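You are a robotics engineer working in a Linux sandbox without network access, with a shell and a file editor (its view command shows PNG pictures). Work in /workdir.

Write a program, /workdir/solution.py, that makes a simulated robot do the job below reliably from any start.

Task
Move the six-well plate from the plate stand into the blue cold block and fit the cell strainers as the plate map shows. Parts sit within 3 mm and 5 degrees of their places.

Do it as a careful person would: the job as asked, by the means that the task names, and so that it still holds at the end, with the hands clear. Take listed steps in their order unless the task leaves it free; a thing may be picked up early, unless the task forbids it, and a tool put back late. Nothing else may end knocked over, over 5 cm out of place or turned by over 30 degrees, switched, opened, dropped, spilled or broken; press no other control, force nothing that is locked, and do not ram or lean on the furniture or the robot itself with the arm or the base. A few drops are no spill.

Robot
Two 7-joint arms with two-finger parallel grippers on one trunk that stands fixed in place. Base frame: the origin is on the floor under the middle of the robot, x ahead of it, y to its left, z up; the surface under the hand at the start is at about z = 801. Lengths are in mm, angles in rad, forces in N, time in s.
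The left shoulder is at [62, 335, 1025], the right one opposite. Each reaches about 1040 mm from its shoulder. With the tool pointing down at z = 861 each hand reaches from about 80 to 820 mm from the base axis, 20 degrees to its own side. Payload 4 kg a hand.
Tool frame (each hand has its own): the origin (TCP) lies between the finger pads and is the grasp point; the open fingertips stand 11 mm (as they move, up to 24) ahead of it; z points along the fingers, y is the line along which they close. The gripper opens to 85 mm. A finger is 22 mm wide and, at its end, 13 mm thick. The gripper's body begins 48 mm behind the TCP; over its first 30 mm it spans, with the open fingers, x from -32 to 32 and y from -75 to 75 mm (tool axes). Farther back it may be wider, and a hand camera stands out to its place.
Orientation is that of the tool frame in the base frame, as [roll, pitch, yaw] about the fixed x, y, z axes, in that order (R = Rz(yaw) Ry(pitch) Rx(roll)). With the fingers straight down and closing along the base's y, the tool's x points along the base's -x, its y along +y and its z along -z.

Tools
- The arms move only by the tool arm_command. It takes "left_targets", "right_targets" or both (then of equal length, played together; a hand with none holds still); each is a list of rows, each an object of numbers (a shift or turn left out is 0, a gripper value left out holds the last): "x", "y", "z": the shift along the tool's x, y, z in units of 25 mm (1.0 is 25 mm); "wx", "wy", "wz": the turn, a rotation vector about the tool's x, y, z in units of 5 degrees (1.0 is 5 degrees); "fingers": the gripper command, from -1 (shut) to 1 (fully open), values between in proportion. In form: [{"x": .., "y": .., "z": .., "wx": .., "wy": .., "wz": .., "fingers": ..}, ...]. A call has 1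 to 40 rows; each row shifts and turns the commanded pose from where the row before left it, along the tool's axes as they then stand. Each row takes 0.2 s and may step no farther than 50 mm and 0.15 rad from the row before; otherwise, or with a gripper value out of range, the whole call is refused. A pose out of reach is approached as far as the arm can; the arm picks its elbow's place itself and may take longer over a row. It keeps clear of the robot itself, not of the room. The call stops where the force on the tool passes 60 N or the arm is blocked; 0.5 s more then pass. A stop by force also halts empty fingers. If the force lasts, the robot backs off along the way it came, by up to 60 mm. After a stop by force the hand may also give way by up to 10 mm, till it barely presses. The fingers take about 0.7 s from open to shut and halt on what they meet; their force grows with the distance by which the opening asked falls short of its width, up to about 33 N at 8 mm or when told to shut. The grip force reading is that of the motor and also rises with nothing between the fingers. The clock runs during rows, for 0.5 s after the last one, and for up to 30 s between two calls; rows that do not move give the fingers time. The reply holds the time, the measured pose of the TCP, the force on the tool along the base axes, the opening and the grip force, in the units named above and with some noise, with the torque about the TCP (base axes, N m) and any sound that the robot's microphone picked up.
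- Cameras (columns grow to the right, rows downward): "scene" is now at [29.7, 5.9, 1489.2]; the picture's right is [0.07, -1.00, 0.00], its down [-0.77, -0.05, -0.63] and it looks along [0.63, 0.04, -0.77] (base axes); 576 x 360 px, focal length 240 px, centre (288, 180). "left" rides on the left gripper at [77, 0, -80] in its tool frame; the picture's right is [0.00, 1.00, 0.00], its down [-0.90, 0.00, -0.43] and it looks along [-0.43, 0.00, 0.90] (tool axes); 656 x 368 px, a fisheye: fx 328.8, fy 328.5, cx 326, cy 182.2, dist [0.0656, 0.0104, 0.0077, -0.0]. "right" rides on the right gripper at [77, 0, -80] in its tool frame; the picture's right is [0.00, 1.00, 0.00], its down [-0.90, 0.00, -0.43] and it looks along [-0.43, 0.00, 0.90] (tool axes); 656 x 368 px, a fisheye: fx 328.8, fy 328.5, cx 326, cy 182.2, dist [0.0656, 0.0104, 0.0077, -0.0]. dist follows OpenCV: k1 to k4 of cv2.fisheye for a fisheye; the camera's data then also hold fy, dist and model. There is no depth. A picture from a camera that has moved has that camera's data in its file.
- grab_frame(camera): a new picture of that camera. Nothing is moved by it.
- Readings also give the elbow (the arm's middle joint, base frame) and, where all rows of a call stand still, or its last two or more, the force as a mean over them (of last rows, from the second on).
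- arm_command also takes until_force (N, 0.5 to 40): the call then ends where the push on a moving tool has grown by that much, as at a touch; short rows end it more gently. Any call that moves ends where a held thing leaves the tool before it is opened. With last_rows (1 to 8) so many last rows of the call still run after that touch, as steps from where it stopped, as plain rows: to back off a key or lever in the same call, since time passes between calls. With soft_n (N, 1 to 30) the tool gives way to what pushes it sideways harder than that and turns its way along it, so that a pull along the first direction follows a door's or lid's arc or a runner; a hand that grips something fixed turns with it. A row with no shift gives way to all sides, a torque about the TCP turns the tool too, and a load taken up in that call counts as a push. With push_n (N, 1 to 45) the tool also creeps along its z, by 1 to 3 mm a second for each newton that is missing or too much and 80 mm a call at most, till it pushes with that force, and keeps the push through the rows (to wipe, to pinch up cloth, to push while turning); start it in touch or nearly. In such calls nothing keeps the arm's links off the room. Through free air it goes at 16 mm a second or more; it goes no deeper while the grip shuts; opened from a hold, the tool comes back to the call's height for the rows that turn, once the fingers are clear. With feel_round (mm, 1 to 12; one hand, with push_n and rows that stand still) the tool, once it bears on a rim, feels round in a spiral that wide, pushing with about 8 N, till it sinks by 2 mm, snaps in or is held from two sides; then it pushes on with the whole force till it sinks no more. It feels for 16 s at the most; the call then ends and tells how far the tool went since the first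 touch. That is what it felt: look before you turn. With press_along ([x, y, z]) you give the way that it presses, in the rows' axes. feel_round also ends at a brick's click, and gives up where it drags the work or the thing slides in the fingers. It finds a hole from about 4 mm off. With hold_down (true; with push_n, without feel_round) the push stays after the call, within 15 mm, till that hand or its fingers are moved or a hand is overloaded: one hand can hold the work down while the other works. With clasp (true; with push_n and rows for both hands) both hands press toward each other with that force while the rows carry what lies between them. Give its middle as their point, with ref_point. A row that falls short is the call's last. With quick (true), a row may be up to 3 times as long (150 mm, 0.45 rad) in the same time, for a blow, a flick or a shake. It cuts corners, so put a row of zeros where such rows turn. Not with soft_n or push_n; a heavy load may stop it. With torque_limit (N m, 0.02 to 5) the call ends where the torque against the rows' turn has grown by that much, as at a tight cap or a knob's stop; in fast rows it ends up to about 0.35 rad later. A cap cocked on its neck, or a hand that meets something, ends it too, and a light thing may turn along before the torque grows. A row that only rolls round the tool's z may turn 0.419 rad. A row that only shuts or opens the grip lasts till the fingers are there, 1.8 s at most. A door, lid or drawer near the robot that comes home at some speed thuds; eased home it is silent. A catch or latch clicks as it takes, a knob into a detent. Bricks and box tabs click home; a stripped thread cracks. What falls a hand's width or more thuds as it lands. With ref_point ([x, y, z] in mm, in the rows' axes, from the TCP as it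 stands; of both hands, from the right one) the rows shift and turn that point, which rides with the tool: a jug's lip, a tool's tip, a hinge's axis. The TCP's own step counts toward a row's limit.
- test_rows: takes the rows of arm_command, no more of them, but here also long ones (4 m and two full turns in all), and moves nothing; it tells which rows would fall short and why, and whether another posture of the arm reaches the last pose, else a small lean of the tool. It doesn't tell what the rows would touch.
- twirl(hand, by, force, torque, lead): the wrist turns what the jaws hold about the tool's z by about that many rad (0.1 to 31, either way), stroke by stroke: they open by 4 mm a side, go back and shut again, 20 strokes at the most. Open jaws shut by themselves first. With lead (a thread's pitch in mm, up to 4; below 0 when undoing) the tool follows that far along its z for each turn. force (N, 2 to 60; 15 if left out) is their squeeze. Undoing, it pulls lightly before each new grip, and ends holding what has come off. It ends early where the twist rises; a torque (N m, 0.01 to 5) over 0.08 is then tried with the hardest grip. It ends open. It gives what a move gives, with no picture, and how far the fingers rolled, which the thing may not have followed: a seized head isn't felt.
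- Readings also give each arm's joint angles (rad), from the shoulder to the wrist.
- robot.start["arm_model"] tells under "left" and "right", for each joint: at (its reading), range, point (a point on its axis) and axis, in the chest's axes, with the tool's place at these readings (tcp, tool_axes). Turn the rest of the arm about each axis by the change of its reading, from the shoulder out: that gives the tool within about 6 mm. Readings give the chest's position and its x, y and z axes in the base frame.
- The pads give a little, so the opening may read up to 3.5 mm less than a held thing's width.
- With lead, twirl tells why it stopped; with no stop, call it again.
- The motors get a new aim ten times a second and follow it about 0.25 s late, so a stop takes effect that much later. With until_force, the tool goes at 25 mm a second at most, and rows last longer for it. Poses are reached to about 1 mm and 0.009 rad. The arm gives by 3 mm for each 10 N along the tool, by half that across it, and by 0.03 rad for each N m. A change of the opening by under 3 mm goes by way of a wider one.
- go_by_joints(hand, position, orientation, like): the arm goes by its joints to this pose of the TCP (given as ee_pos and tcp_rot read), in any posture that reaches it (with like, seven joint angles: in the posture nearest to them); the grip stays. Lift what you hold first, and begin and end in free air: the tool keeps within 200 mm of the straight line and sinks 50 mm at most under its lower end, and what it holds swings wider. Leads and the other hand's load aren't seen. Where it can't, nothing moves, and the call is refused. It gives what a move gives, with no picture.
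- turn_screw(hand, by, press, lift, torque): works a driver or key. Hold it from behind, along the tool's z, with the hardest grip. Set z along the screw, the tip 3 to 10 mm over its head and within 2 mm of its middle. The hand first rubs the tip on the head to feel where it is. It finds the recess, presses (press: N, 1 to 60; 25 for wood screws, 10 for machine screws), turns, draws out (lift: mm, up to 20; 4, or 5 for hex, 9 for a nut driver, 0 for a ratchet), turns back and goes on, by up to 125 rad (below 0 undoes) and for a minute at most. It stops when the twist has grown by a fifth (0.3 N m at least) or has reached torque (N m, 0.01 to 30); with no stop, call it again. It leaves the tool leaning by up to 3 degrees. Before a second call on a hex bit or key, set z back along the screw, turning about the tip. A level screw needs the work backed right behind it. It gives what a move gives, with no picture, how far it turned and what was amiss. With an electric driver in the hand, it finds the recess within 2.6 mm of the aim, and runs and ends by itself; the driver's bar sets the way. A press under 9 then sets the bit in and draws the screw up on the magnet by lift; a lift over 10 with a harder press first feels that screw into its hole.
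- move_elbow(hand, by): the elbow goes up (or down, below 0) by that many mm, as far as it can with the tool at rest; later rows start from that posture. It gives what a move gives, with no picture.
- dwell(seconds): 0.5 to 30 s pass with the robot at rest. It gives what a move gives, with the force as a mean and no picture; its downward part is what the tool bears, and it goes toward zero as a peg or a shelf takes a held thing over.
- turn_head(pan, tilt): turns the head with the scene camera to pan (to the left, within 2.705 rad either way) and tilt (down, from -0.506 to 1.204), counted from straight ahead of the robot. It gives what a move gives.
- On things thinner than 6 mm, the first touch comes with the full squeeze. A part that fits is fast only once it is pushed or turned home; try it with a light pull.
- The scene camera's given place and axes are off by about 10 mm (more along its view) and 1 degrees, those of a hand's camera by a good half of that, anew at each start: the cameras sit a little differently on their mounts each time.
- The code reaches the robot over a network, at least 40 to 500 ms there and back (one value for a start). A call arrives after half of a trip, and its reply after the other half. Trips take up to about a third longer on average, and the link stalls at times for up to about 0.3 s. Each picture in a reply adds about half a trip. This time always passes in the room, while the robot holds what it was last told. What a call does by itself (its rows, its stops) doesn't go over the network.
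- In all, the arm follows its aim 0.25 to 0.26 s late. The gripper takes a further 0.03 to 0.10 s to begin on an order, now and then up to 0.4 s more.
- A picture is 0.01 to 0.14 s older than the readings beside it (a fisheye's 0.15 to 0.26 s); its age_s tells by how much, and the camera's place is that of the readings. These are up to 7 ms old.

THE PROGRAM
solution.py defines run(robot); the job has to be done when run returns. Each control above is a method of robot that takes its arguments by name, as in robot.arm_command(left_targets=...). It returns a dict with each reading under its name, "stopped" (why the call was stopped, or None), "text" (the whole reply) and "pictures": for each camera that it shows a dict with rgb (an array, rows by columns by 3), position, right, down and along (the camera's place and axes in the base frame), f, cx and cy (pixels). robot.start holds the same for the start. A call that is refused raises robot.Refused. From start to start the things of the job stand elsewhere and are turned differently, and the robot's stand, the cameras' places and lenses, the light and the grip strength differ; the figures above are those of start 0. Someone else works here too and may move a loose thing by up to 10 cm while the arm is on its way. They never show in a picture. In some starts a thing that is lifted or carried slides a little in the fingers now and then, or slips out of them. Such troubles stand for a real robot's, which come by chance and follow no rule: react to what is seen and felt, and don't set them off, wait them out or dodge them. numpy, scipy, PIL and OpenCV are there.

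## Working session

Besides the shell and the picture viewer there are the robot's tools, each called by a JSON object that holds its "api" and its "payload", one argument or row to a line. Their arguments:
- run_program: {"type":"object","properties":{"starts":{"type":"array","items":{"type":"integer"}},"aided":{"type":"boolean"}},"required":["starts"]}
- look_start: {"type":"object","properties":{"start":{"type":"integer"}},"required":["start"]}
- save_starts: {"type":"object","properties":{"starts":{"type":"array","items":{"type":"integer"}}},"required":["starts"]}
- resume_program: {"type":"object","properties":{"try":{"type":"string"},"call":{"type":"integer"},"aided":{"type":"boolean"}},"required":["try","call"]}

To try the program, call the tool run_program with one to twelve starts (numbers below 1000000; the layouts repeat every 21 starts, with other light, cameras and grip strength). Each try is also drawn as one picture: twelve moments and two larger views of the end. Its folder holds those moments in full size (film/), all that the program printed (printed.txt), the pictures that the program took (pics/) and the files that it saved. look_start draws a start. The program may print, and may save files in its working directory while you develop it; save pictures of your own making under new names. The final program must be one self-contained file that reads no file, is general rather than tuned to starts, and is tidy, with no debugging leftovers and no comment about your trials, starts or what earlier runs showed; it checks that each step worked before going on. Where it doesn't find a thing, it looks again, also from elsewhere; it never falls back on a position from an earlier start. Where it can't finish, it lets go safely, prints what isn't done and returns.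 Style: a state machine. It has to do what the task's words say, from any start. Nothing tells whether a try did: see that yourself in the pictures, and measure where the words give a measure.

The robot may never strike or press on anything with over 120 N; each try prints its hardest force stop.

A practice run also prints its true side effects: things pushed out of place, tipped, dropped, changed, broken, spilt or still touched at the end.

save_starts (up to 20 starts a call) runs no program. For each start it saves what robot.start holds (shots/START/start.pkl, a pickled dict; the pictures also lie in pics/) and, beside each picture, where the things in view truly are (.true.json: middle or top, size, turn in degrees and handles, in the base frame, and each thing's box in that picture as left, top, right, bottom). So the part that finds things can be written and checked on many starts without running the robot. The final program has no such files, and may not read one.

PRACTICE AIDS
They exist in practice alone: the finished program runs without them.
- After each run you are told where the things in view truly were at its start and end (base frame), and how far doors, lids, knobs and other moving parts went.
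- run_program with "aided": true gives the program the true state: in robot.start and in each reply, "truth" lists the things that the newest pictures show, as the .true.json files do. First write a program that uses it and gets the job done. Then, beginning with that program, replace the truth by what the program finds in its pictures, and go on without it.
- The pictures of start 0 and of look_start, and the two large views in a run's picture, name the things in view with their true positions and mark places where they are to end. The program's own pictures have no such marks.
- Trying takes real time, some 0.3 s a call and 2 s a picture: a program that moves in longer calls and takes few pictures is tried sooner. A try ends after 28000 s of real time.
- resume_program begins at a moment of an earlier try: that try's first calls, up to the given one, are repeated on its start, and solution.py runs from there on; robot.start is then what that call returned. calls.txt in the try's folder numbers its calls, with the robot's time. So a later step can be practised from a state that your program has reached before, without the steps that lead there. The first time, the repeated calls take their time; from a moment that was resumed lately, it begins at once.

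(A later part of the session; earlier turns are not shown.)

```bash
cd /workdir && ls && ls dev runs && cat dev/base.py && cat dev/aided1.py
```

```text
dev
ov.py
pics
runs
shots
solution.py
start0
dev:
M.pkl
aided1.py
base.py
mont.py
t1.py
t2.py
t3.py
t4.py
t5.py
t6.py
v0.py

runs:
002_start1
004_start0
005_start0
005_start14
005_start4
005_start8
006_start12
006_start14
006_start4
007_start1
007_start10
007_start19
007_start6
import math, pickle, time
LOG=open('log.txt','a',buffering=1)
def print(*a): LOG.write(' '.join(str(x) for x in a)+'\n')
import numpy as np, cv2
from scipy.spatial.transform import Rotation as Rot

def unit(v):
    v=np.asarray(v,float); return v/np.linalg.norm(v)
def Rdown(yaw, pitch=0.0):
    """tool down; yaw 0: closing along base y, camera toward the robot. pitch>0: fingers lean forward (away from the camera side)."""
    return (Rot.from_euler('z',yaw)*Rot.from_euler('y',-pitch)).as_matrix()@np.diag([-1.,1.,-1.])
class H:
    def __init__(s,robot):
        s.r=robot; s.last=robot.start; s.log=[]
    def pose(s,h):
        return np.array(s.last[h+'_ee_pos'],float), Rot.from_euler('xyz',s.last[h+'_tcp_rot']).as_matrix()
    def rows(s,p0,R0,p1,R1,step=40,astep=0.12,n=None):
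        rv=Rot.from_matrix(R0.T@R1).as_rotvec()
        n=n or max(1,int(math.ceil(max(np.linalg.norm(p1-p0)/step,np.linalg.norm(rv)/astep))))
        out=[];R=R0
        for i in range(n):
            d=R.T@((p1-p0)/n)/25; w=rv/n/math.radians(5)
            out.append(dict(x=float(d[0]),y=float(d[1]),z=float(d[2]),wx=float(w[0]),wy=float(w[1]),wz=float(w[2])))
            R=R@Rot.from_rotvec(rv/n).as_matrix()
        return out
    def go(s,h,p,R=None,step=40,fingers=None,**k):
        p0,R0=s.pose(h); p=np.array(p,float)
        R=R0 if R is None else R
        rows=s.rows(p0,R0,p,R,step)
        if fingers is not None: rows[0]['fingers']=fingers
        while rows:
            s.last=s.r.arm_command(**{h+'_targets':rows[:40]},**k); rows=rows[40:]
            if s.last['stopped']: break
        p1,R1=s.pose(h)
        print(h,'go',p.round(1),'err',(p1-p).round(1),'rot',np.degrees(Rot.from_matrix(R1@R.T).as_rotvec()).round(2),'F',s.last[h+'_wrist_force'],'w',s.last[h+'_width'],s.last['stopped'],'t',s.last['t'],list(s.last.get('pictures',{})))
        return s.last
    def grip(s,h,f):
        s.last=s.r.arm_command(**{h+'_targets':[dict(fingers=f)]})
        print(h,'grip',f,'w',s.last[h+'_width'],'ff',s.last[h+'_finger_force'],'F',s.last[h+'_wrist_force'],s.last[h+'_ee_pos'],s.last['stopped'])
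    def snap(s,cam,name):
        r=s.r.grab_frame(camera=cam)
        d={k:v for k,v in r.items()}
        d['state']={k:v for k,v in s.last.items() if k!='pictures'}
        pickle.dump(d,open(name+'.pkl','wb'))
        cv2.imwrite(name+'.png',r['pictures'][cam]['rgb'][:,:,::-1])
        return r
import math, pickle, time
LOG=open('log.txt','a',buffering=1)
def print(*a): LOG.write(' '.join(str(x) for x in a)+'\n')
import numpy as np, cv2
from scipy.spatial.transform import Rotation as Rot

def unit(v):
    v=np.asarray(v,float); return v/np.linalg.norm(v)
def Rdown(yaw, pitch=0.0):
    """tool down; yaw 0: closing along base y, camera toward the robot. pitch>0: fingers lean forward (away from the camera side)."""
    return (Rot.from_euler('z',yaw)*Rot.from_euler('y',-pitch)).as_matrix()@np.diag([-1.,1.,-1.])
class H:
    def __init__(s,robot):
        s.r=robot; s.last=robot.start; s.log=[]
    def pose(s,h):
        return np.array(s.last[h+'_ee_pos'],float), Rot.from_euler('xyz',s.last[h+'_tcp_rot']).as_matrix()
    def rows(s,p0,R0,p1,R1,step=40,astep=0.12,n=None):
        rv=Rot.from_matrix(R0.T@R1).as_rotvec()
        n=n or max(1,int(math.ceil(max(np.linalg.norm(p1-p0)/step,np.linalg.norm(rv)/astep))))
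        out=[];R=R0
        for i in range(n):
            d=R.T@((p1-p0)/n)/25; w=rv/n/math.radians(5)
            out.append(dict(x=float(d[0]),y=float(d[1]),z=float(d[2]),wx=float(w[0]),wy=float(w[1]),wz=float(w[2])))
            R=R@Rot.from_rotvec(rv/n).as_matrix()
        return out
    def go(s,h,p,R=None,step=40,fingers=None,**k):
        p0,R0=s.pose(h); p=np.array(p,float)
        R=R0 if R is None else R
        rows=s.rows(p0,R0,p,R,step)
        if fingers is not None: rows[0]['fingers']=fingers
        while rows:
            s.last=s.r.arm_command(**{h+'_targets':rows[:40]},**k); rows=rows[40:]
            if s.last['stopped']: break
        p1,R1=s.pose(h)
        print(h,'go',p.round(1),'err',(p1-p).round(1),'rot',np.degrees(Rot.from_matrix(R1@R.T).as_rotvec()).round(2),'F',s.last[h+'_wrist_force'],'w',s.last[h+'_width'],s.last['stopped'],'t',s.last['t'],list(s.last.get('pictures',{})))
        return s.last
    def grip(s,h,f):
        s.last=s.r.arm_command(**{h+'_targets':[dict(fingers=f)]})
        print(h,'grip',f,'w',s.last[h+'_width'],'ff',s.last[h+'_finger_force'],'F',s.last[h+'_wrist_force'],s.last[h+'_ee_pos'],s.last['stopped'])
    def snap(s,cam,name):
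        r=s.r.grab_frame(camera=cam)
        d={k:v for k,v in r.items()}
        d['state']={k:v for k,v in s.last.items() if k!='pictures'}
        pickle.dump(d,open(name+'.pkl','wb'))
        cv2.imwrite(name+'.png',r['pictures'][cam]['rgb'][:,:,::-1])
        return r
def Rz(a): return Rot.from_euler('z',a).as_matrix()
def Rt(yaw,lean): return Rdown(yaw+math.pi,-lean)
def tip(w): return 11+math.sqrt(57.15**2-(w/2-5)**2)-43.1
def run(robot):
    h=H(robot)
    T=robot.start['truth']
    pl=[t for t in T if t['name'].startswith('six')][0]
    P=np.array(pl['centre']); P[2]=1068.6; a=math.radians(pl['yaw']+90); A=Rz(a)
    B=P-A@np.array([483,200,0.]); B[2]=815
    def snap(c,n):
        h.last=robot.dwell(seconds=0.5); r=h.snap(c,n); p=np.array(h.last[('right' if c=='scene' else c)+'_ee_pos'])
        S=sorted([t for t in r['truth'] if t['name'].startswith('cell') or 'thermo' in t['name']],key=lambda t:np.linalg.norm(t['centre']-p))
        print(n,h.last.get(c+'_joint angles'),h.last.get(c+'_width'),p,[(t['name'][:4],t['centre'],t['yaw'],t['tilt'],t['foot_top_z']) for t in S[:1]]); return r['truth']
    def gj(hand,p,R,like):
        try:
            h.last=robot.go_by_joints(hand=hand,position=list(map(float,p)),orientation=list(Rot.from_matrix(R).as_euler('xyz')),like=like)
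        except robot.Refused as e: print('refused',e)
    gj('right',[420,-450,1100],Rt(-0.3,0.2),[-0.3,0.3,0,1.5,0,1.2,0]); snap('right','r0')
    gj('left',[420,300,1150],Rt(0,0.3),[0.1,0.3,0,1.5,0,1.2,0]); snap('left','l0')
    T=snap('scene','s0')
    h.go('left',B+A@[-60,60,200],Rt(a,0.3)); snap('left','l1')
    h.go('left',B+A@[-40,0,90],Rt(a,0.3)); snap('left','l2')
    h.go('left',B+A@[60,100,320],Rt(a,0.7))
    h.go('left',P+A@[-260,0,110],Rt(a,1.05)); snap('left','p0')
    h.go('left',P+A@[-150,0,95],Rt(a,0.85)); snap('left','p1')
    for lean in np.arange(0.2,0.8,0.02):
        W=P+A@[-19.5-309.5*math.sin(lean),0,0]+[0,0,309.5*math.cos(lean)+40]
        if np.linalg.norm(W-[62,335,1025])<722: break
    R=Rt(a,lean); d=max(9.0,11*math.sin(lean)+3.5)
    near=11*math.cos(lean)+(d+11*math.sin(lean))*math.tan(lean); off=(near-11*math.cos(lean))/2
    G=P+A@[-19.55+off,0,-d]-R[:,2]*tip(55)
    h.go('left',G+A@[-75,0,45],Rt(a,0.7),fingers=66/42.5-1); snap('left','p2')
    h.go('left',G+[0,0,22],R); snap('left','g1')
    h.go('left',G,R,step=8,until_force=6)
    h.grip('left',-1)
    h.go('left',G+[0,0,20],R,step=8); snap('left','g4')
    h.go('left',G+A@[-130,0,20],R,step=25); snap('left','g5')
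    D=B-P+[0,0,20.3]
    h.go('left',G+D+[0,0,90],R,step=25); snap('left','g6')
    h.go('left',G+D+[0,0,20],R,step=25); snap('left','g7')
    h.go('left',G+D+[0,0,-5],R,step=4,until_force=5)
    h.grip('left',66/42.5-1)
    h.go('left',G+D+[0,0,40],R,step=10)
    h.go('left',B+A@[-20,0,90],Rt(a,0.1),fingers=1); snap('left','g11')
    h.go('left',[380,200,1130],Rt(0,0.2)); h.go('left',[300,450,1150],Rt(0.3,0.2))
    T=snap('scene','s1')
    h.go('right',B+A@[0,-170,230],Rt(a,0.3)); snap('right','r1')
    S=[np.array(t['centre']) for t in T if t['name'].startswith('cell')]
    for k,(c,(i,j,psi)) in enumerate(zip(S,[(-1,1,0),(-1,-1,0),(-1,0,-90),(1,0,0),(1,1,45),(1,-1,-45)])):
        yaw=math.atan2(c[1]+335,c[0]-62)
        for lean in np.arange(0.0,0.6,0.02):
            if math.hypot(math.hypot(c[0]-62,c[1]+335)-309.5*math.sin(lean),c[2]+80+309.5*math.cos(lean)-1025)<725: break
        R=Rt(yaw,lean)
        h.go('right',c+[0,0,100],R,fingers=48/42.5-1); T=snap('right',f'k{k}a')
        c2=min([np.array(t['centre']) for t in T if t['name'].startswith('cell')],key=lambda q:np.linalg.norm(q-c))
        if np.linalg.norm(c2-c)>2: print('MOVED',c,c2)
        top=c2+[0,0,14.7]
        def grip(top,R): return top+[0,0,-9+11*math.sin(lean)]+4*R[:,0]*[1,1,0]-R[:,2]*tip(30)
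        G=grip(top,R)
        h.go('right',G+[0,0,20],R); snap('right',f'k{k}b')
        h.go('right',G,R,step=8,until_force=5)
        h.grip('right',-1)
        h.go('right',np.r_[G[:2],G[2]-top[2]+885],R,step=15); snap('right',f'k{k}c')
        R=Rt(a+math.radians(psi),lean); W=B+A@[19.55*i,39.1*j,32]; G=grip(W,R)
        h.go('right',G+[0,0,38],R,step=25)
        h.go('right',G+[0,0,24],R,step=25); snap('right',f'k{k}d')
        h.go('right',G+[0,0,-4],R,step=4,until_force=3)
        h.grip('right',37/42.5-1)
        h.go('right',G+[0,0,50],R,step=10); snap('right',f'k{k}e')
    h.go('right',B+A@[-35,0,95],Rt(a,0.25),fingers=1); snap('right','f0')
    h.go('right',B+A@[-35,0,200],Rt(a,0.25),fingers=1); snap('right','f1')
```

```bash
cd /workdir && cat dev/v0.py && cat dev/t5.py && cat dev/t6.py && cat dev/mont.py && nproc && free -g
```

```text
import math, pickle, itertools, time
import numpy as np, cv2
from scipy.spatial.transform import Rotation as Rot
from scipy.optimize import least_squares
from scipy import ndimage

class View:
    def __init__(self, pic, mount=None):
        self.rgb=np.ascontiguousarray(pic['rgb'])
        self.p0=np.array(pic['position'],float)
        u,_,vt=np.linalg.svd(np.column_stack([pic['right'],pic['down'],pic['along']]))
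        self.R0=u@vt
        self.f=np.array([pic['f'],pic.get('fy',pic['f'])],float)
        self.c=np.array([pic['cx'],pic['cy']],float)
        self.k=np.array(pic['dist'],float) if pic.get('model')=='fisheye' else None
        self.mount(np.zeros(6) if mount is None else mount)
    def mount(self,m):
        self.p=self.p0+self.R0@m[:3]; self.R=self.R0@Rot.from_rotvec(m[3:]).as_matrix()
    def project(self,X):
        q=(np.asarray(X,float)-self.p)@self.R
        if self.k is None:
            uv=q[...,:2]/np.maximum(q[...,2:],1e-3)
        else:
            r=np.maximum(np.hypot(q[...,0],q[...,1]),1e-9); t=np.arctan2(r,q[...,2]); t2=t*t; k=self.k
            uv=q[...,:2]*(t*(1+t2*(k[0]+t2*(k[1]+t2*(k[2]+t2*k[3]))))/r)[...,None]
        return uv*self.f+self.c
    def local_rays(self,uv):
        d=(np.asarray(uv,float)-self.c)/self.f
        if self.k is None:
            q=np.concatenate([d,np.ones_like(d[...,:1])],-1); return q/np.linalg.norm(q,axis=-1,keepdims=True)
        r=np.maximum(np.linalg.norm(d,axis=-1),1e-9); t=r.copy(); k=self.k
        for _ in range(12):
            t2=t*t; t=r/(1+t2*(k[0]+t2*(k[1]+t2*(k[2]+t2*k[3]))))
        return np.concatenate([d*(np.sin(t)/r)[...,None],np.cos(t)[...,None]],-1)
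    def rays(self,uv): return self.local_rays(uv)@self.R.T
    def on_plane(self,uv,z):
        d=self.rays(uv); return self.p+d*((z-self.p[2])/d[...,2])[...,None]
    def free(self,uv):
        h,w=self.rgb.shape[:2]; u,v=uv[...,0],uv[...,1]
        ok=(u>2)&(u<w-3)&(v>2)&(v<h-3)
        if self.k is not None:
            s=np.abs(u-self.c[0])
            ok&=~((v>230)&(s>95)&(s<175+1.4*(v-230)))
        return ok
    def flat(self,x0,y0,nx,ny,res,z,img=None):
        X=np.stack(np.broadcast_arrays((x0+res*np.arange(nx))[None,:],(y0+res*np.arange(ny))[:,None],z),-1)
        uv=self.project(X).astype(np.float32)
        return cv2.remap(self.rgb if img is None else img,uv[...,0],uv[...,1],cv2.INTER_CUBIC),self.free(uv)&((X-self.p)@self.R[:,2]>0)

def load(d,n,cam=None,mount=None):
    r=pickle.load(open(f'{d}/{n}.pkl','rb')); cam=cam or list(r['pictures'])[0]
    v=View(r['pictures'][cam],mount); v.state=r.get('state'); v.truth=r.get('truth'); return v

def calibrate(views,centre,z=800.,verbose=False):
    m=np.zeros(6); half=260; res=1.0; n=int(2*half/res); x0,y0=centre[0]-half,centre[1]-half
    P=12
    for win,scale in((20,1.5),(8,0.6)):
        flats=[]
        for v in views:
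            v.mount(m)
            g,ok=v.flat(x0,y0,n,n,res,z,cv2.cvtColor(v.rgb,cv2.COLOR_RGB2GRAY).astype(np.float32))
            g=cv2.GaussianBlur(g,(0,0),1.0)-cv2.GaussianBlur(g,(0,0),5)
            ok=cv2.erode(ok.astype(np.uint8),np.ones((2*P+3,2*P+3),np.uint8))
            b=P+win+1; ok[:b]=0; ok[-b:]=0; ok[:,:b]=0; ok[:,-b:]=0
            flats.append((g,ok))
        pairs=[]
        for i,j in itertools.combinations(range(len(views)),2):
            (a,oa),(b,ob)=flats[i],flats[j]
            pts=cv2.goodFeaturesToTrack(a,120,0.02,9,mask=oa&ob,blockSize=7)
            if pts is None: continue
            A,B=[],[]
            for x,y in pts[:,0].astype(int):
                s=cv2.matchTemplate(b[y-P-win:y+P+win+1,x-P-win:x+P+win+1],a[y-P:y+P+1,x-P:x+P+1],cv2.TM_CCOEFF_NORMED)
                _,best,_,(u,w)=cv2.minMaxLoc(s)
                if best<0.8 or not(0<u<2*win and 0<w<2*win): continue
                du=0.5*(s[w,u-1]-s[w,u+1])/(s[w,u-1]-2*best+s[w,u+1]-1e-9); dw=0.5*(s[w-1,u]-s[w+1,u])/(s[w-1,u]-2*best+s[w+1,u]-1e-9)
                A.append((x0+res*x,y0+res*y,z)); B.append((x0+res*(x+u+du-win),y0+res*(y+w+dw-win),z))
            if len(A)>3:
                ra=(np.array(A)-views[i].p)@views[i].R; rb=(np.array(B)-views[j].p)@views[j].R
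                pairs.append((views[i],ra,views[j],rb))
        def parts(x):
            for v in views: v.mount(x[:6])
            across,height,base=[],[],[]
            for a,ra,b,rb in pairs:
                da=ra@a.R.T; db=rb@b.R.T; da=da[:,:2]/da[:,2:]; db=db[:,:2]/db[:,2:]
                r=a.p[:2]+da*(x[6]-a.p[2])-b.p[:2]-db*(x[6]-b.p[2])
                e=da-db; L=np.linalg.norm(e,axis=1); e/=L[:,None]
                across.append(r[:,0]*e[:,1]-r[:,1]*e[:,0]); height.append((r*e).sum(1)); base.append(L)
            return map(np.concatenate,(across,height,base))
        def resid(x,flat):
            ac,h,L=parts(x)
            return np.concatenate([ac,h[flat]])
        def solve(x,flat,sc):
            def f(x):
                r=resid(x,flat)/sc
                return np.r_[np.sign(r)*np.sqrt(np.log1p(r*r)),x[:3]/2,x[3:6]/0.004,(x[6]-800)/2]
            return least_squares(f,x,x_scale=[1,1,1,.003,.003,.003,1],max_nfev=40)
        x=np.r_[m,z]
        none=np.zeros(sum(len(p[1]) for p in pairs),bool)
        x=solve(x,none,scale).x; x=solve(x,none,scale/3).x
        ac,h,L=parts(x)
        if verbose: print('   epi',np.median(np.abs(ac)).round(3),x[:3].round(2),np.degrees(x[3:6]).round(3),np.percentile((x[6]-h/L)[np.abs(ac)<0.5],[10,25,50,75,90]).round(1))
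        m,z=x[:6],x[6]
        zz=(z-h/L); good=(np.abs(ac)<0.5)
        cand=np.arange(788,808,0.5); z=cand[np.argmax([(good&(np.abs(zz-c)<1.5)).sum() for c in cand])]
        flat=good&(np.abs(zz-z)*L<1.0)
        x=solve(np.r_[m,z],flat,scale/3).x; m,z=x[:6],x[6]
        if verbose: print(len(ac),flat.sum(),'med',np.median(np.abs(resid(x,flat))).round(3),m[:3].round(2),np.degrees(m[3:]).round(3),round(z,2))
    return m,z
from v0 import *
np.set_printoptions(suppress=True,precision=2,linewidth=170)
M=pickle.load(open('M.pkl','rb'))
def ridge_fit(V,P,yaw,curves,x0,names):
    pass
def rect(a,b,z,n=14):
    t=np.linspace(-.85,.85,n); o=np.ones(n)
    X=np.vstack([np.c_[a*o,b*t],np.c_[-a*o,b*t],np.c_[a*t,b*o],np.c_[a*t,-b*o]]); T=np.vstack([np.c_[0*o,o]]*2+[np.c_[o,0*o]]*2)
    return np.c_[X,np.full(4*n,z)],np.c_[T,np.zeros(4*n)]
def rings(px,py,r,z,n=24):
    t=np.arange(n)*2*np.pi/n; X=[];T=[]
    for i in(-.5,.5):
        for j in(-1,0,1):
            X.append(np.c_[i*px+r*np.cos(t),j*py+r*np.sin(t),np.full(n,z)]); T.append(np.c_[-np.sin(t),np.cos(t),0*t])
    return np.vstack(X),np.vstack(T)
def model(x):
    parts=[rings(x[4],x[5],x[6],0),rect(x[7],x[8],x[9]),rect(x[10],x[11],x[12]),rect(x[13],x[14],x[15]),rings(x[4],x[5],x[16],x[17])]
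    R=Rot.from_euler('z',x[3]).as_matrix()
    return np.vstack([p[0] for p in parts])@R.T+x[:3],np.vstack([p[1] for p in parts])@R.T
for s,P,a in[(0,(793,260),0),(14,(843,210),0),(4,(695,356),np.pi/4),(8,(730,321),np.pi/4)]:
    V=[load(f'/workdir/runs/005_start{s}',f'p{i}',mount=M[s,'l']) for i in range(7)]
    if s==0: V+=[load('/workdir/runs/004_start0',n,mount=M[s,'l']) for n in('a1','a2','a4')]
    x=np.array([*P,1068.6,a,39.1,39.1,18.1,40.5,61.7,0,42.3,63.4,-8.5,42.3,63.4,-19.5,18,-17.5])
    for it,W in enumerate((4,3,2,1.5)):
        obs=[]
        X,T=model(x)
        for v in V:
            g=v.rgb.astype(np.float32).mean(2); g=cv2.GaussianBlur(g,(0,0),.7)-cv2.GaussianBlur(g,(0,0),2.5)
            u=v.project(X); t=v.project(X+.5*T)-u; n=np.c_[-t[:,1],t[:,0]]; n/=np.linalg.norm(n,axis=1)[:,None]
            o=np.arange(-W,W+.01,.25); q=u[:,None]+n[:,None]*o[:,None]
            pr=ndimage.map_coordinates(g,[q[...,1],q[...,0]],order=3); k=pr.argmax(1)
            ok=v.free(u)&(k>0)&(k<len(o)-1)&(pr.max(1)>4)
            obs.append((v,ok,(u+n*o[k][:,None])[ok],n[ok]))
        f=lambda x:np.concatenate([((v.project(model(x)[0][ok])-q)*n).sum(1) for v,ok,q,n in obs])
        fr=np.arange(18) if it else np.arange(4)
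        def ff(y): z=x.copy(); z[fr]=y; return f(z)
        x[fr]=least_squares(ff,x[fr],loss='cauchy',f_scale=.5).x
    print(s,np.median(np.abs(f(x))).round(2),x[:3],np.degrees(x[3]).round(2),x[4:])
    if s==14:
        out=[]
        for v in(V[2],V[6]):
            im=cv2.resize(v.rgb[:,:,::-1],None,fx=4,fy=4,interpolation=cv2.INTER_CUBIC)
            c=((v.project(x[:3])+.5)*4).astype(int)
            out.append(cv2.getRectSubPix(im,(1300,850),(float(c[0]),float(c[1]))))
        cv2.imwrite('../pics/z.png',np.vstack(out))
from v0 import *
np.set_printoptions(suppress=True,precision=2,linewidth=170)
M=pickle.load(open('M.pkl','rb'))
c_,s_=math.cos(math.radians(25.5)),math.sin(math.radians(25.5))
Rc=np.array([[0,-c_,-s_],[1,0,0],[0,-s_,c_]]); pc=np.array([77.,0,-80])
# name: a,b as function of params; point inside the darker side
def lines(q):
    w=42.6; xf,zt,z1,to,ti,zb,xn=q
    return [((xn,w+2,z1),(xn,w+6,z1),(0,0,1),4),((7,w,zt),(-6,w,zt),(0,0,1),8),((xf,w,3),(xf,w,-17),(-1,0,0),10),
            ((xn,w+to,6),(xn,w+to,2.5),(0,1,0),3),((xn,w+ti,4),(xn,w+ti,-24),(0,1,0),8),((xn,w+to,-6),(xn,w+to,-24),(0,-1,0),6),((xn,w+2.5,zb),(xn,w+6,zb),(0,0,1),3)]
def model(q):
    X,T,O,K=[],[],[],[]
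    for k,(a,b,o,n) in enumerate(lines(q)):
        for s in(1,-1):
            f=np.array([1,s,1]); X.append(np.linspace(a,b,n)*f); T.append(np.tile((np.subtract(b,a)*f)/np.linalg.norm(np.subtract(b,a)),(n,1))); O.append(np.tile(np.array(o)*f,(n,1))); K+=[k]*n
    return np.vstack(X),np.vstack(T),np.vstack(O),np.array(K)
def toolview(v,m):
    v.p0,v.R0=pc,Rc; v.mount(m); return v
def observe(v,q,W):
    X,T,O,K=model(q)
    g=cv2.GaussianBlur(np.sqrt(v.rgb.astype(np.float32).mean(2)),(0,0),.8) if 0 else cv2.GaussianBlur(v.rgb.astype(np.float32).mean(2),(0,0),.8)
    u=v.project(X); t=v.project(X+.3*T)-u; n=np.c_[-t[:,1],t[:,0]]; n/=np.linalg.norm(n,axis=1)[:,None]
    n*=np.sign(((v.project(X+.3*O)-u)*n).sum(1))[:,None]
    o=np.arange(-W-.5,W+.51,.25); p=u[:,None]+n[:,None]*o[:,None]
    pr=ndimage.map_coordinates(g,[p[...,1],p[...,0]],order=3,mode='nearest'); d=pr[:,4:]-pr[:,:-4]; o=o[2:-2]; k=d.argmax(1)
    ok=(k>0)&(k<len(o)-1)&(d.max(1)>2)&(u[:,1]<364)
    return ok,(u+n*o[k][:,None]),n,d.max(1)
sets={k:[load(f'/workdir/runs/005_start{k[0]}',f'{k[1]}c{i}') for i in range(6)] for k in M}
q=np.array([-11,10,8,8,1.5,-27.5,11]); m={k:M[k].copy() for k in M}; keys=list(M)
for it,W in enumerate((7,4,3,2,2)):
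    obs={k:[observe(toolview(v,m[k]),q,W) for v in sets[k]] for k in keys}
    def f(x,prior=True):
        X,_,_,K=model(x[:7]); r=[]
        for i,k in enumerate(keys):
            v=toolview(sets[k][0],x[7+6*i:13+6*i]); u=v.project(X)
            r+=[((u-p)*n).sum(1)[ok&((K<4)|(it>0))] for ok,p,n,_ in obs[k]]
            if prior: r.append((x[7+6*i:13+6*i]-M[k])*np.r_[.3,.3,.3,100,100,100])
        if prior: r.append((x[:7]-q)*.05); r.append([(x[0]+x[6])*5])
        return np.concatenate(r)
    x=least_squares(f,np.r_[q,np.concatenate([m[k] for k in keys])],loss='soft_l1',f_scale=.4,x_scale=np.r_[np.ones(7),np.tile([1,1,1,.005,.005,.005],len(keys))]).x
    q=x[:7]; m={k:x[7+6*i:13+6*i] for i,k in enumerate(keys)}
    print(q,np.median(np.abs(f(x,False))).round(3))
X,_,_,K=model(q)
for k in keys:
    d=m[k]-M[k]; v=toolview(sets[k][0],m[k]); u=v.project(X)
    r=np.array([np.where(ok,((u-p)*n).sum(1),np.nan) for ok,p,n,_ in obs[k]]); st=np.array([s for *_,s in obs[k]])
    print(k,d[:3],np.degrees(d[3:]),np.array([np.nanmedian(r[:,K==j]) for j in range(7)]),np.array([np.median(st[:,K==j]) for j in range(7)]).round())
import sys,cv2,numpy as np
out=sys.argv[1]; cols=int(sys.argv[2]); sc=float(sys.argv[3])
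ims=[]
for f in sys.argv[4:]:
    im=cv2.imread(f); im=cv2.resize(im,None,fx=sc,fy=sc,interpolation=cv2.INTER_CUBIC)
    cv2.putText(im,f.split('/')[-1][:-4],(5,18),0,0.6,(0,0,255),2); ims.append(im)
h=max(i.shape[0] for i in ims); w=max(i.shape[1] for i in ims)
ims=[cv2.copyMakeBorder(i,0,h-i.shape[0],0,w-i.shape[1],0) for i in ims]
while len(ims)%cols: ims.append(np.zeros_like(ims[0]))
cv2.imwrite(out,np.vstack([np.hstack(ims[i:i+cols]) for i in range(0,len(ims),cols)]))
2
               total        used        free      shared  buff/cache   available
Mem:               3           0           3           0           0           3
Swap:              0           0           0
```

```bash
cd /workdir && ls runs/007_start1 | head -80 | tr '\n' ' '; python dev/mont.py pics/m1.png 3 1.0 runs/007_start1/{r0,l0,s0,l1,l2,p0,p1,p2,g1,g4,g6,g11}.png; python ov.py | head -60
```

```text
calls.txt f0.pkl f0.png f1.pkl f1.png film film.png g1.pkl g1.png g11.pkl g11.png g4.pkl g4.png g5.pkl g5.png g6.pkl g6.png g7.pkl g7.png k0a.pkl k0a.png k0b.pkl k0b.png k0c.pkl k0c.png k0d.pkl k0d.png k0e.pkl k0e.png k1a.pkl k1a.png k1b.pkl k1b.png k1c.pkl k1c.png k1d.pkl k1d.png k1e.pkl k1e.png k2a.pkl k2a.png k2b.pkl k2b.png k2c.pkl k2c.png k2d.pkl k2d.png k2e.pkl k2e.png k3a.pkl k3a.png k3b.pkl k3b.png k3c.pkl k3c.png k3d.pkl k3d.png k3e.pkl k3e.png k4a.pkl k4a.png k4b.pkl k4b.png k4c.pkl k4c.png k4d.pkl k4d.png k4e.pkl k4e.png k5a.pkl k5a.png k5b.pkl k5b.png k5c.pkl k5c.png k5d.pkl k5d.png k5e.pkl k5e.png l0.pkl --- 0 L [364.9, 92.0, 1224.1] R [318.2, -200.4, 1247.7] cam [  29.7    5.9 1489.2] 240.1 1024.7
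   plate [([793.0, 260.0, 1059.0], -90.0)] block [([310.0, 60.0, 811.0], -90.0)] map [([280.0, 246.0, 816.0], -81.0)]
   str [(448, -32, 814), (303, -223, 814), (411, 165, 814), (447, -120, 814), (216, 35, 814), (401, -275, 814)]
   plate rel block [483. 200.] robot [-310.  -60.]
--- 1 L [360.3, 108.9, 1224.2] R [312.7, -209.7, 1252.5] cam [  35.5    4.5 1497.5] 215.9 1024.8
   plate [([695.0, 356.0, 1059.0], -45.0)] block [] map [([419.0, 64.0, 816.0], -15.0)]
   str [(798, -286, 814), (637, -264, 818), (636, -94, 814), (661, -179, 818), (516, -19, 814), (733, -314, 814)]
    [{'name': 'emergency stop button', 'centre': [349.0, 322.0, 897.0], 'handles': [[349.0, 322.0, 904.0]], 'moves': 'slides', 'axis': [0.0, 0.0, -1.0], 'now': 0.0, 'shut_open': [0.0, 6.0], 'box': [472, 81, 504, 114]}]
--- 2 L [359.0, 111.6, 1249.3] R [343.0, -154.8, 1224.2] cam [  37.    10.3 1500.9] 291.3 1024.8
   plate [([730.0, 391.0, 1059.0], -45.0)] block [] map []
   str [(782, -235, 814), (510, -204, 814), (663, -41, 814), (690, -335, 814), (640, -269, 818), (593, 16, 814)]
    [{'name': 'emergency stop button', 'centre': [385.0, 358.0, 897.0], 'handles': [[385.0, 358.0, 904.0]], 'moves': 'slides', 'axis': [0.0, 0.0, -1.0], 'now': 0.0, 'shut_open': [0.0, 6.0], 'box': [493, 107, 522, 136]}]
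--- 3 L [362.2, 101.2, 1224.2] R [325.2, -189.2, 1224.2] cam [  35.5    3.9 1497.5] 272.3 1024.9
   plate [([695.0, 356.0, 1059.0], -45.0)] block [] map [([435.0, 81.0, 816.0], -46.0)]
   str [(773, -209, 814), (473, -229, 814), (552, -324, 814), (669, -107, 814), (693, -195, 818), (568, -18, 814)]
--- 4 L [366.1, 86.1, 1224.1] R [270.6, -609.9, 1224.2] cam [  38.2    0.  1501.8] 226.7 1024.7
   plate [([695.0, 356.0, 1059.0], -45.0)] block [] map [([339.0, 18.0, 816.0], -41.0)]
   str [(784, -279, 814), (614, -101, 814), (571, -227, 818), (679, -378, 814), (584, -41, 814), (738, -314, 814)]
--- 5 L [364.2, 94.2, 1224.3] R [321.1, -195.6, 1224.3] cam [  37.2    8.3 1500.8] 291.8 1024.9
   plate [([695.0, 356.0, 1059.0], -45.0)] block [] map [([397.0, 17.0, 816.0], -34.0)]
   str [(531, -15, 814), (606, -97, 814), (597, -357, 814), (751, -332, 814), (574, -235, 818), (699, -137, 814)]
--- 6 L [325.2, 189.4, 1224.2] R [354.7, -124.9, 1224.1] cam [  37.4   11.5 1501.9] 235.4 1024.9
   plate [([695.0, 427.0, 1059.0], -45.0)] block [([495.0, -56.0, 811.0], -45.0)] map [([353.0, 40.0, 816.0], -34.0)]
   str [(744, -287, 814), (562, 67, 814), (792, -165, 814), (631, -122, 818), (687, -89, 818), (628, -223, 818)]
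   plate rel block [483. 200.] robot [-310.  390.]
--- 7 L [357.4, 117.5, 1224.3] R [345.9, -148.2, 1224.2] cam [  30.8    5.9 1490.7] 238.6 1025.0
   plate [([793.0, 260.0, 1059.0], -90.0)] block [([310.0, 60.0, 811.0], -90.0)] map [([303.0, 282.0, 816.0], -91.0)]
   str [(447, -97, 814), (265, -74, 818), (371, -141, 818), (290, -236, 814), (377, -284, 814), (428, -21, 814)]
   plate rel block [483. 200.] robot [-310.  -60.]
--- 8 L [374.8, 32.3, 1224.2] R [311.8, -211.1, 1223.7] cam [ 3.9200e+01 -4.0000e-01  1.5039e+03] 264.2 1024.7
   plate [([730.0, 321.0, 1059.0], -45.0)] block [] map [([384.0, -36.0, 816.0], -27.0)]
   str [(592, -39, 814), (762, -342, 814), (632, -130, 814), (729, -405, 814), (583, -355, 814), (656, -254, 818)]
--- 9 L [369.8, 68.4, 1224.2] R [267.1, -612.3, 1224.2] cam [  38.2    5.3 1502.3] 242.5 1024.8
   plate [([730.0, 391.0, 1059.0], -45.0)] block [] map [([404.0, 69.0, 816.0], -30.0)]
   str [(605, -224, 818), (751, -299, 814), (635, -20, 814), (681, -352, 814), (682, -205, 818), (689, -284, 814)]
--- 10 L [361.1, 105.2, 1224.1] R [284.7, -598.6, 1224.2] cam [  38.2   15.6 1504.2] 226.8 1024.6
   plate [([695.0, 427.0, 1059.0], -45.0)] block [] map [([491.0, 125.0, 816.0], -37.0)]
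   str [(665, -263, 814), (693, -310, 814), (589, 22, 814), (608, -173, 818), (788, -238, 814), (746, -283, 814)]
--- 11 L [323.4, 192.0, 1224.3] R [368.1, -77.5, 1224.3] cam [  28.1   21.8 1490.6] 272.2 1024.8
   plate [([793.0, 260.0, 1059.0], -90.0)] block [([310.0, 60.0, 811.0], -90.0)] map [([426.0, 255.0, 816.0], -62.0)]
   str [(275, -101, 818), (419, 24, 814), (372, -72, 818), (434, 127, 814), (439, -71, 814), (424, -234, 814)]
   plate rel block [483. 200.] robot [-310.  -60.]
--- 12 L [359.5, 111.1, 1224.4] R [324.5, -190.4, 1224.0] cam [  26.9   -8.9 1486.2] 223.1 1024.8
   plate [([743.0, 210.0, 1059.0], -90.0)] block [([260.0, 10.0, 811.0], -90.0)] map [([297.0, 188.0, 816.0], -116.0)]
   str [(247, -259, 814), (369, -5, 814), (293, -147, 818), (222, -185, 818), (394, -85, 814), (322, -260, 814)]
   plate rel block [483. 200.] robot [-260.  -10.]
--- 13 L [346.2, 147.1, 1224.1] R [354.7, -125.4, 1224.2] cam [  29.     7.8 1488.5] 244.4 1024.9
   plate [([793.0, 260.0, 1059.0], -90.0)] block [([310.0, 60.0, 811.0], -90.0)] map [([304.0, 255.0, 816.0], -80.0)]
   str [(359, -100, 818), (266, -87, 818), (233, -219, 814), (388, -210, 814), (290, -217, 814), (416, 60, 814)]
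   plate rel block [483. 200.] robot [-310.  -60.]
--- 14 L [368.3, 76.1, 1223.9] R [301.7, -225.1, 1224.3] cam [  33.1  -11.  1494.6] 230.9 1025.0
   plate [([843.0, 210.0, 1059.0], -90.0)] block [([360.0, 10.0, 811.0], -90.0)] map [([457.0, 202.0, 816.0], -88.0)]
   str [(497, -273, 814), (386, -273, 814), (467, -7, 814), (380, -135, 818), (497, -72, 814), (356, -195, 818)]
   plate rel block [483. 200.] robot [-360.  -10.]
--- 15 L [370.1, 68.5, 1224.2] R [328.9, -182.5, 1224.3] cam [  35.7   10.3 1497.8] 249.9 1024.9
   plate [([695.0, 356.0, 1059.0], -45.0)] block [] map [([364.0, 36.0, 816.0], -31.0)]
   str [(518, 33, 814), (686, -350, 814), (797, -320, 814), (623, -76, 814), (559, -45, 814), (473, -232, 814)]
--- 16 L [371.5, 58.4, 1224.1] R [312.1, -209.7, 1224.4] cam [  38.9    7.  1503.6] 249.8 1024.8
   plate [([695.0, 356.0, 1059.0], -45.0)] block [] map [([327.0, -3.0, 816.0], -49.0)]
   str [(693, -396, 814), (712, -313, 814), (614, -75, 814), (632, -184, 818), (775, -246, 814), (594, -356, 814)]
```

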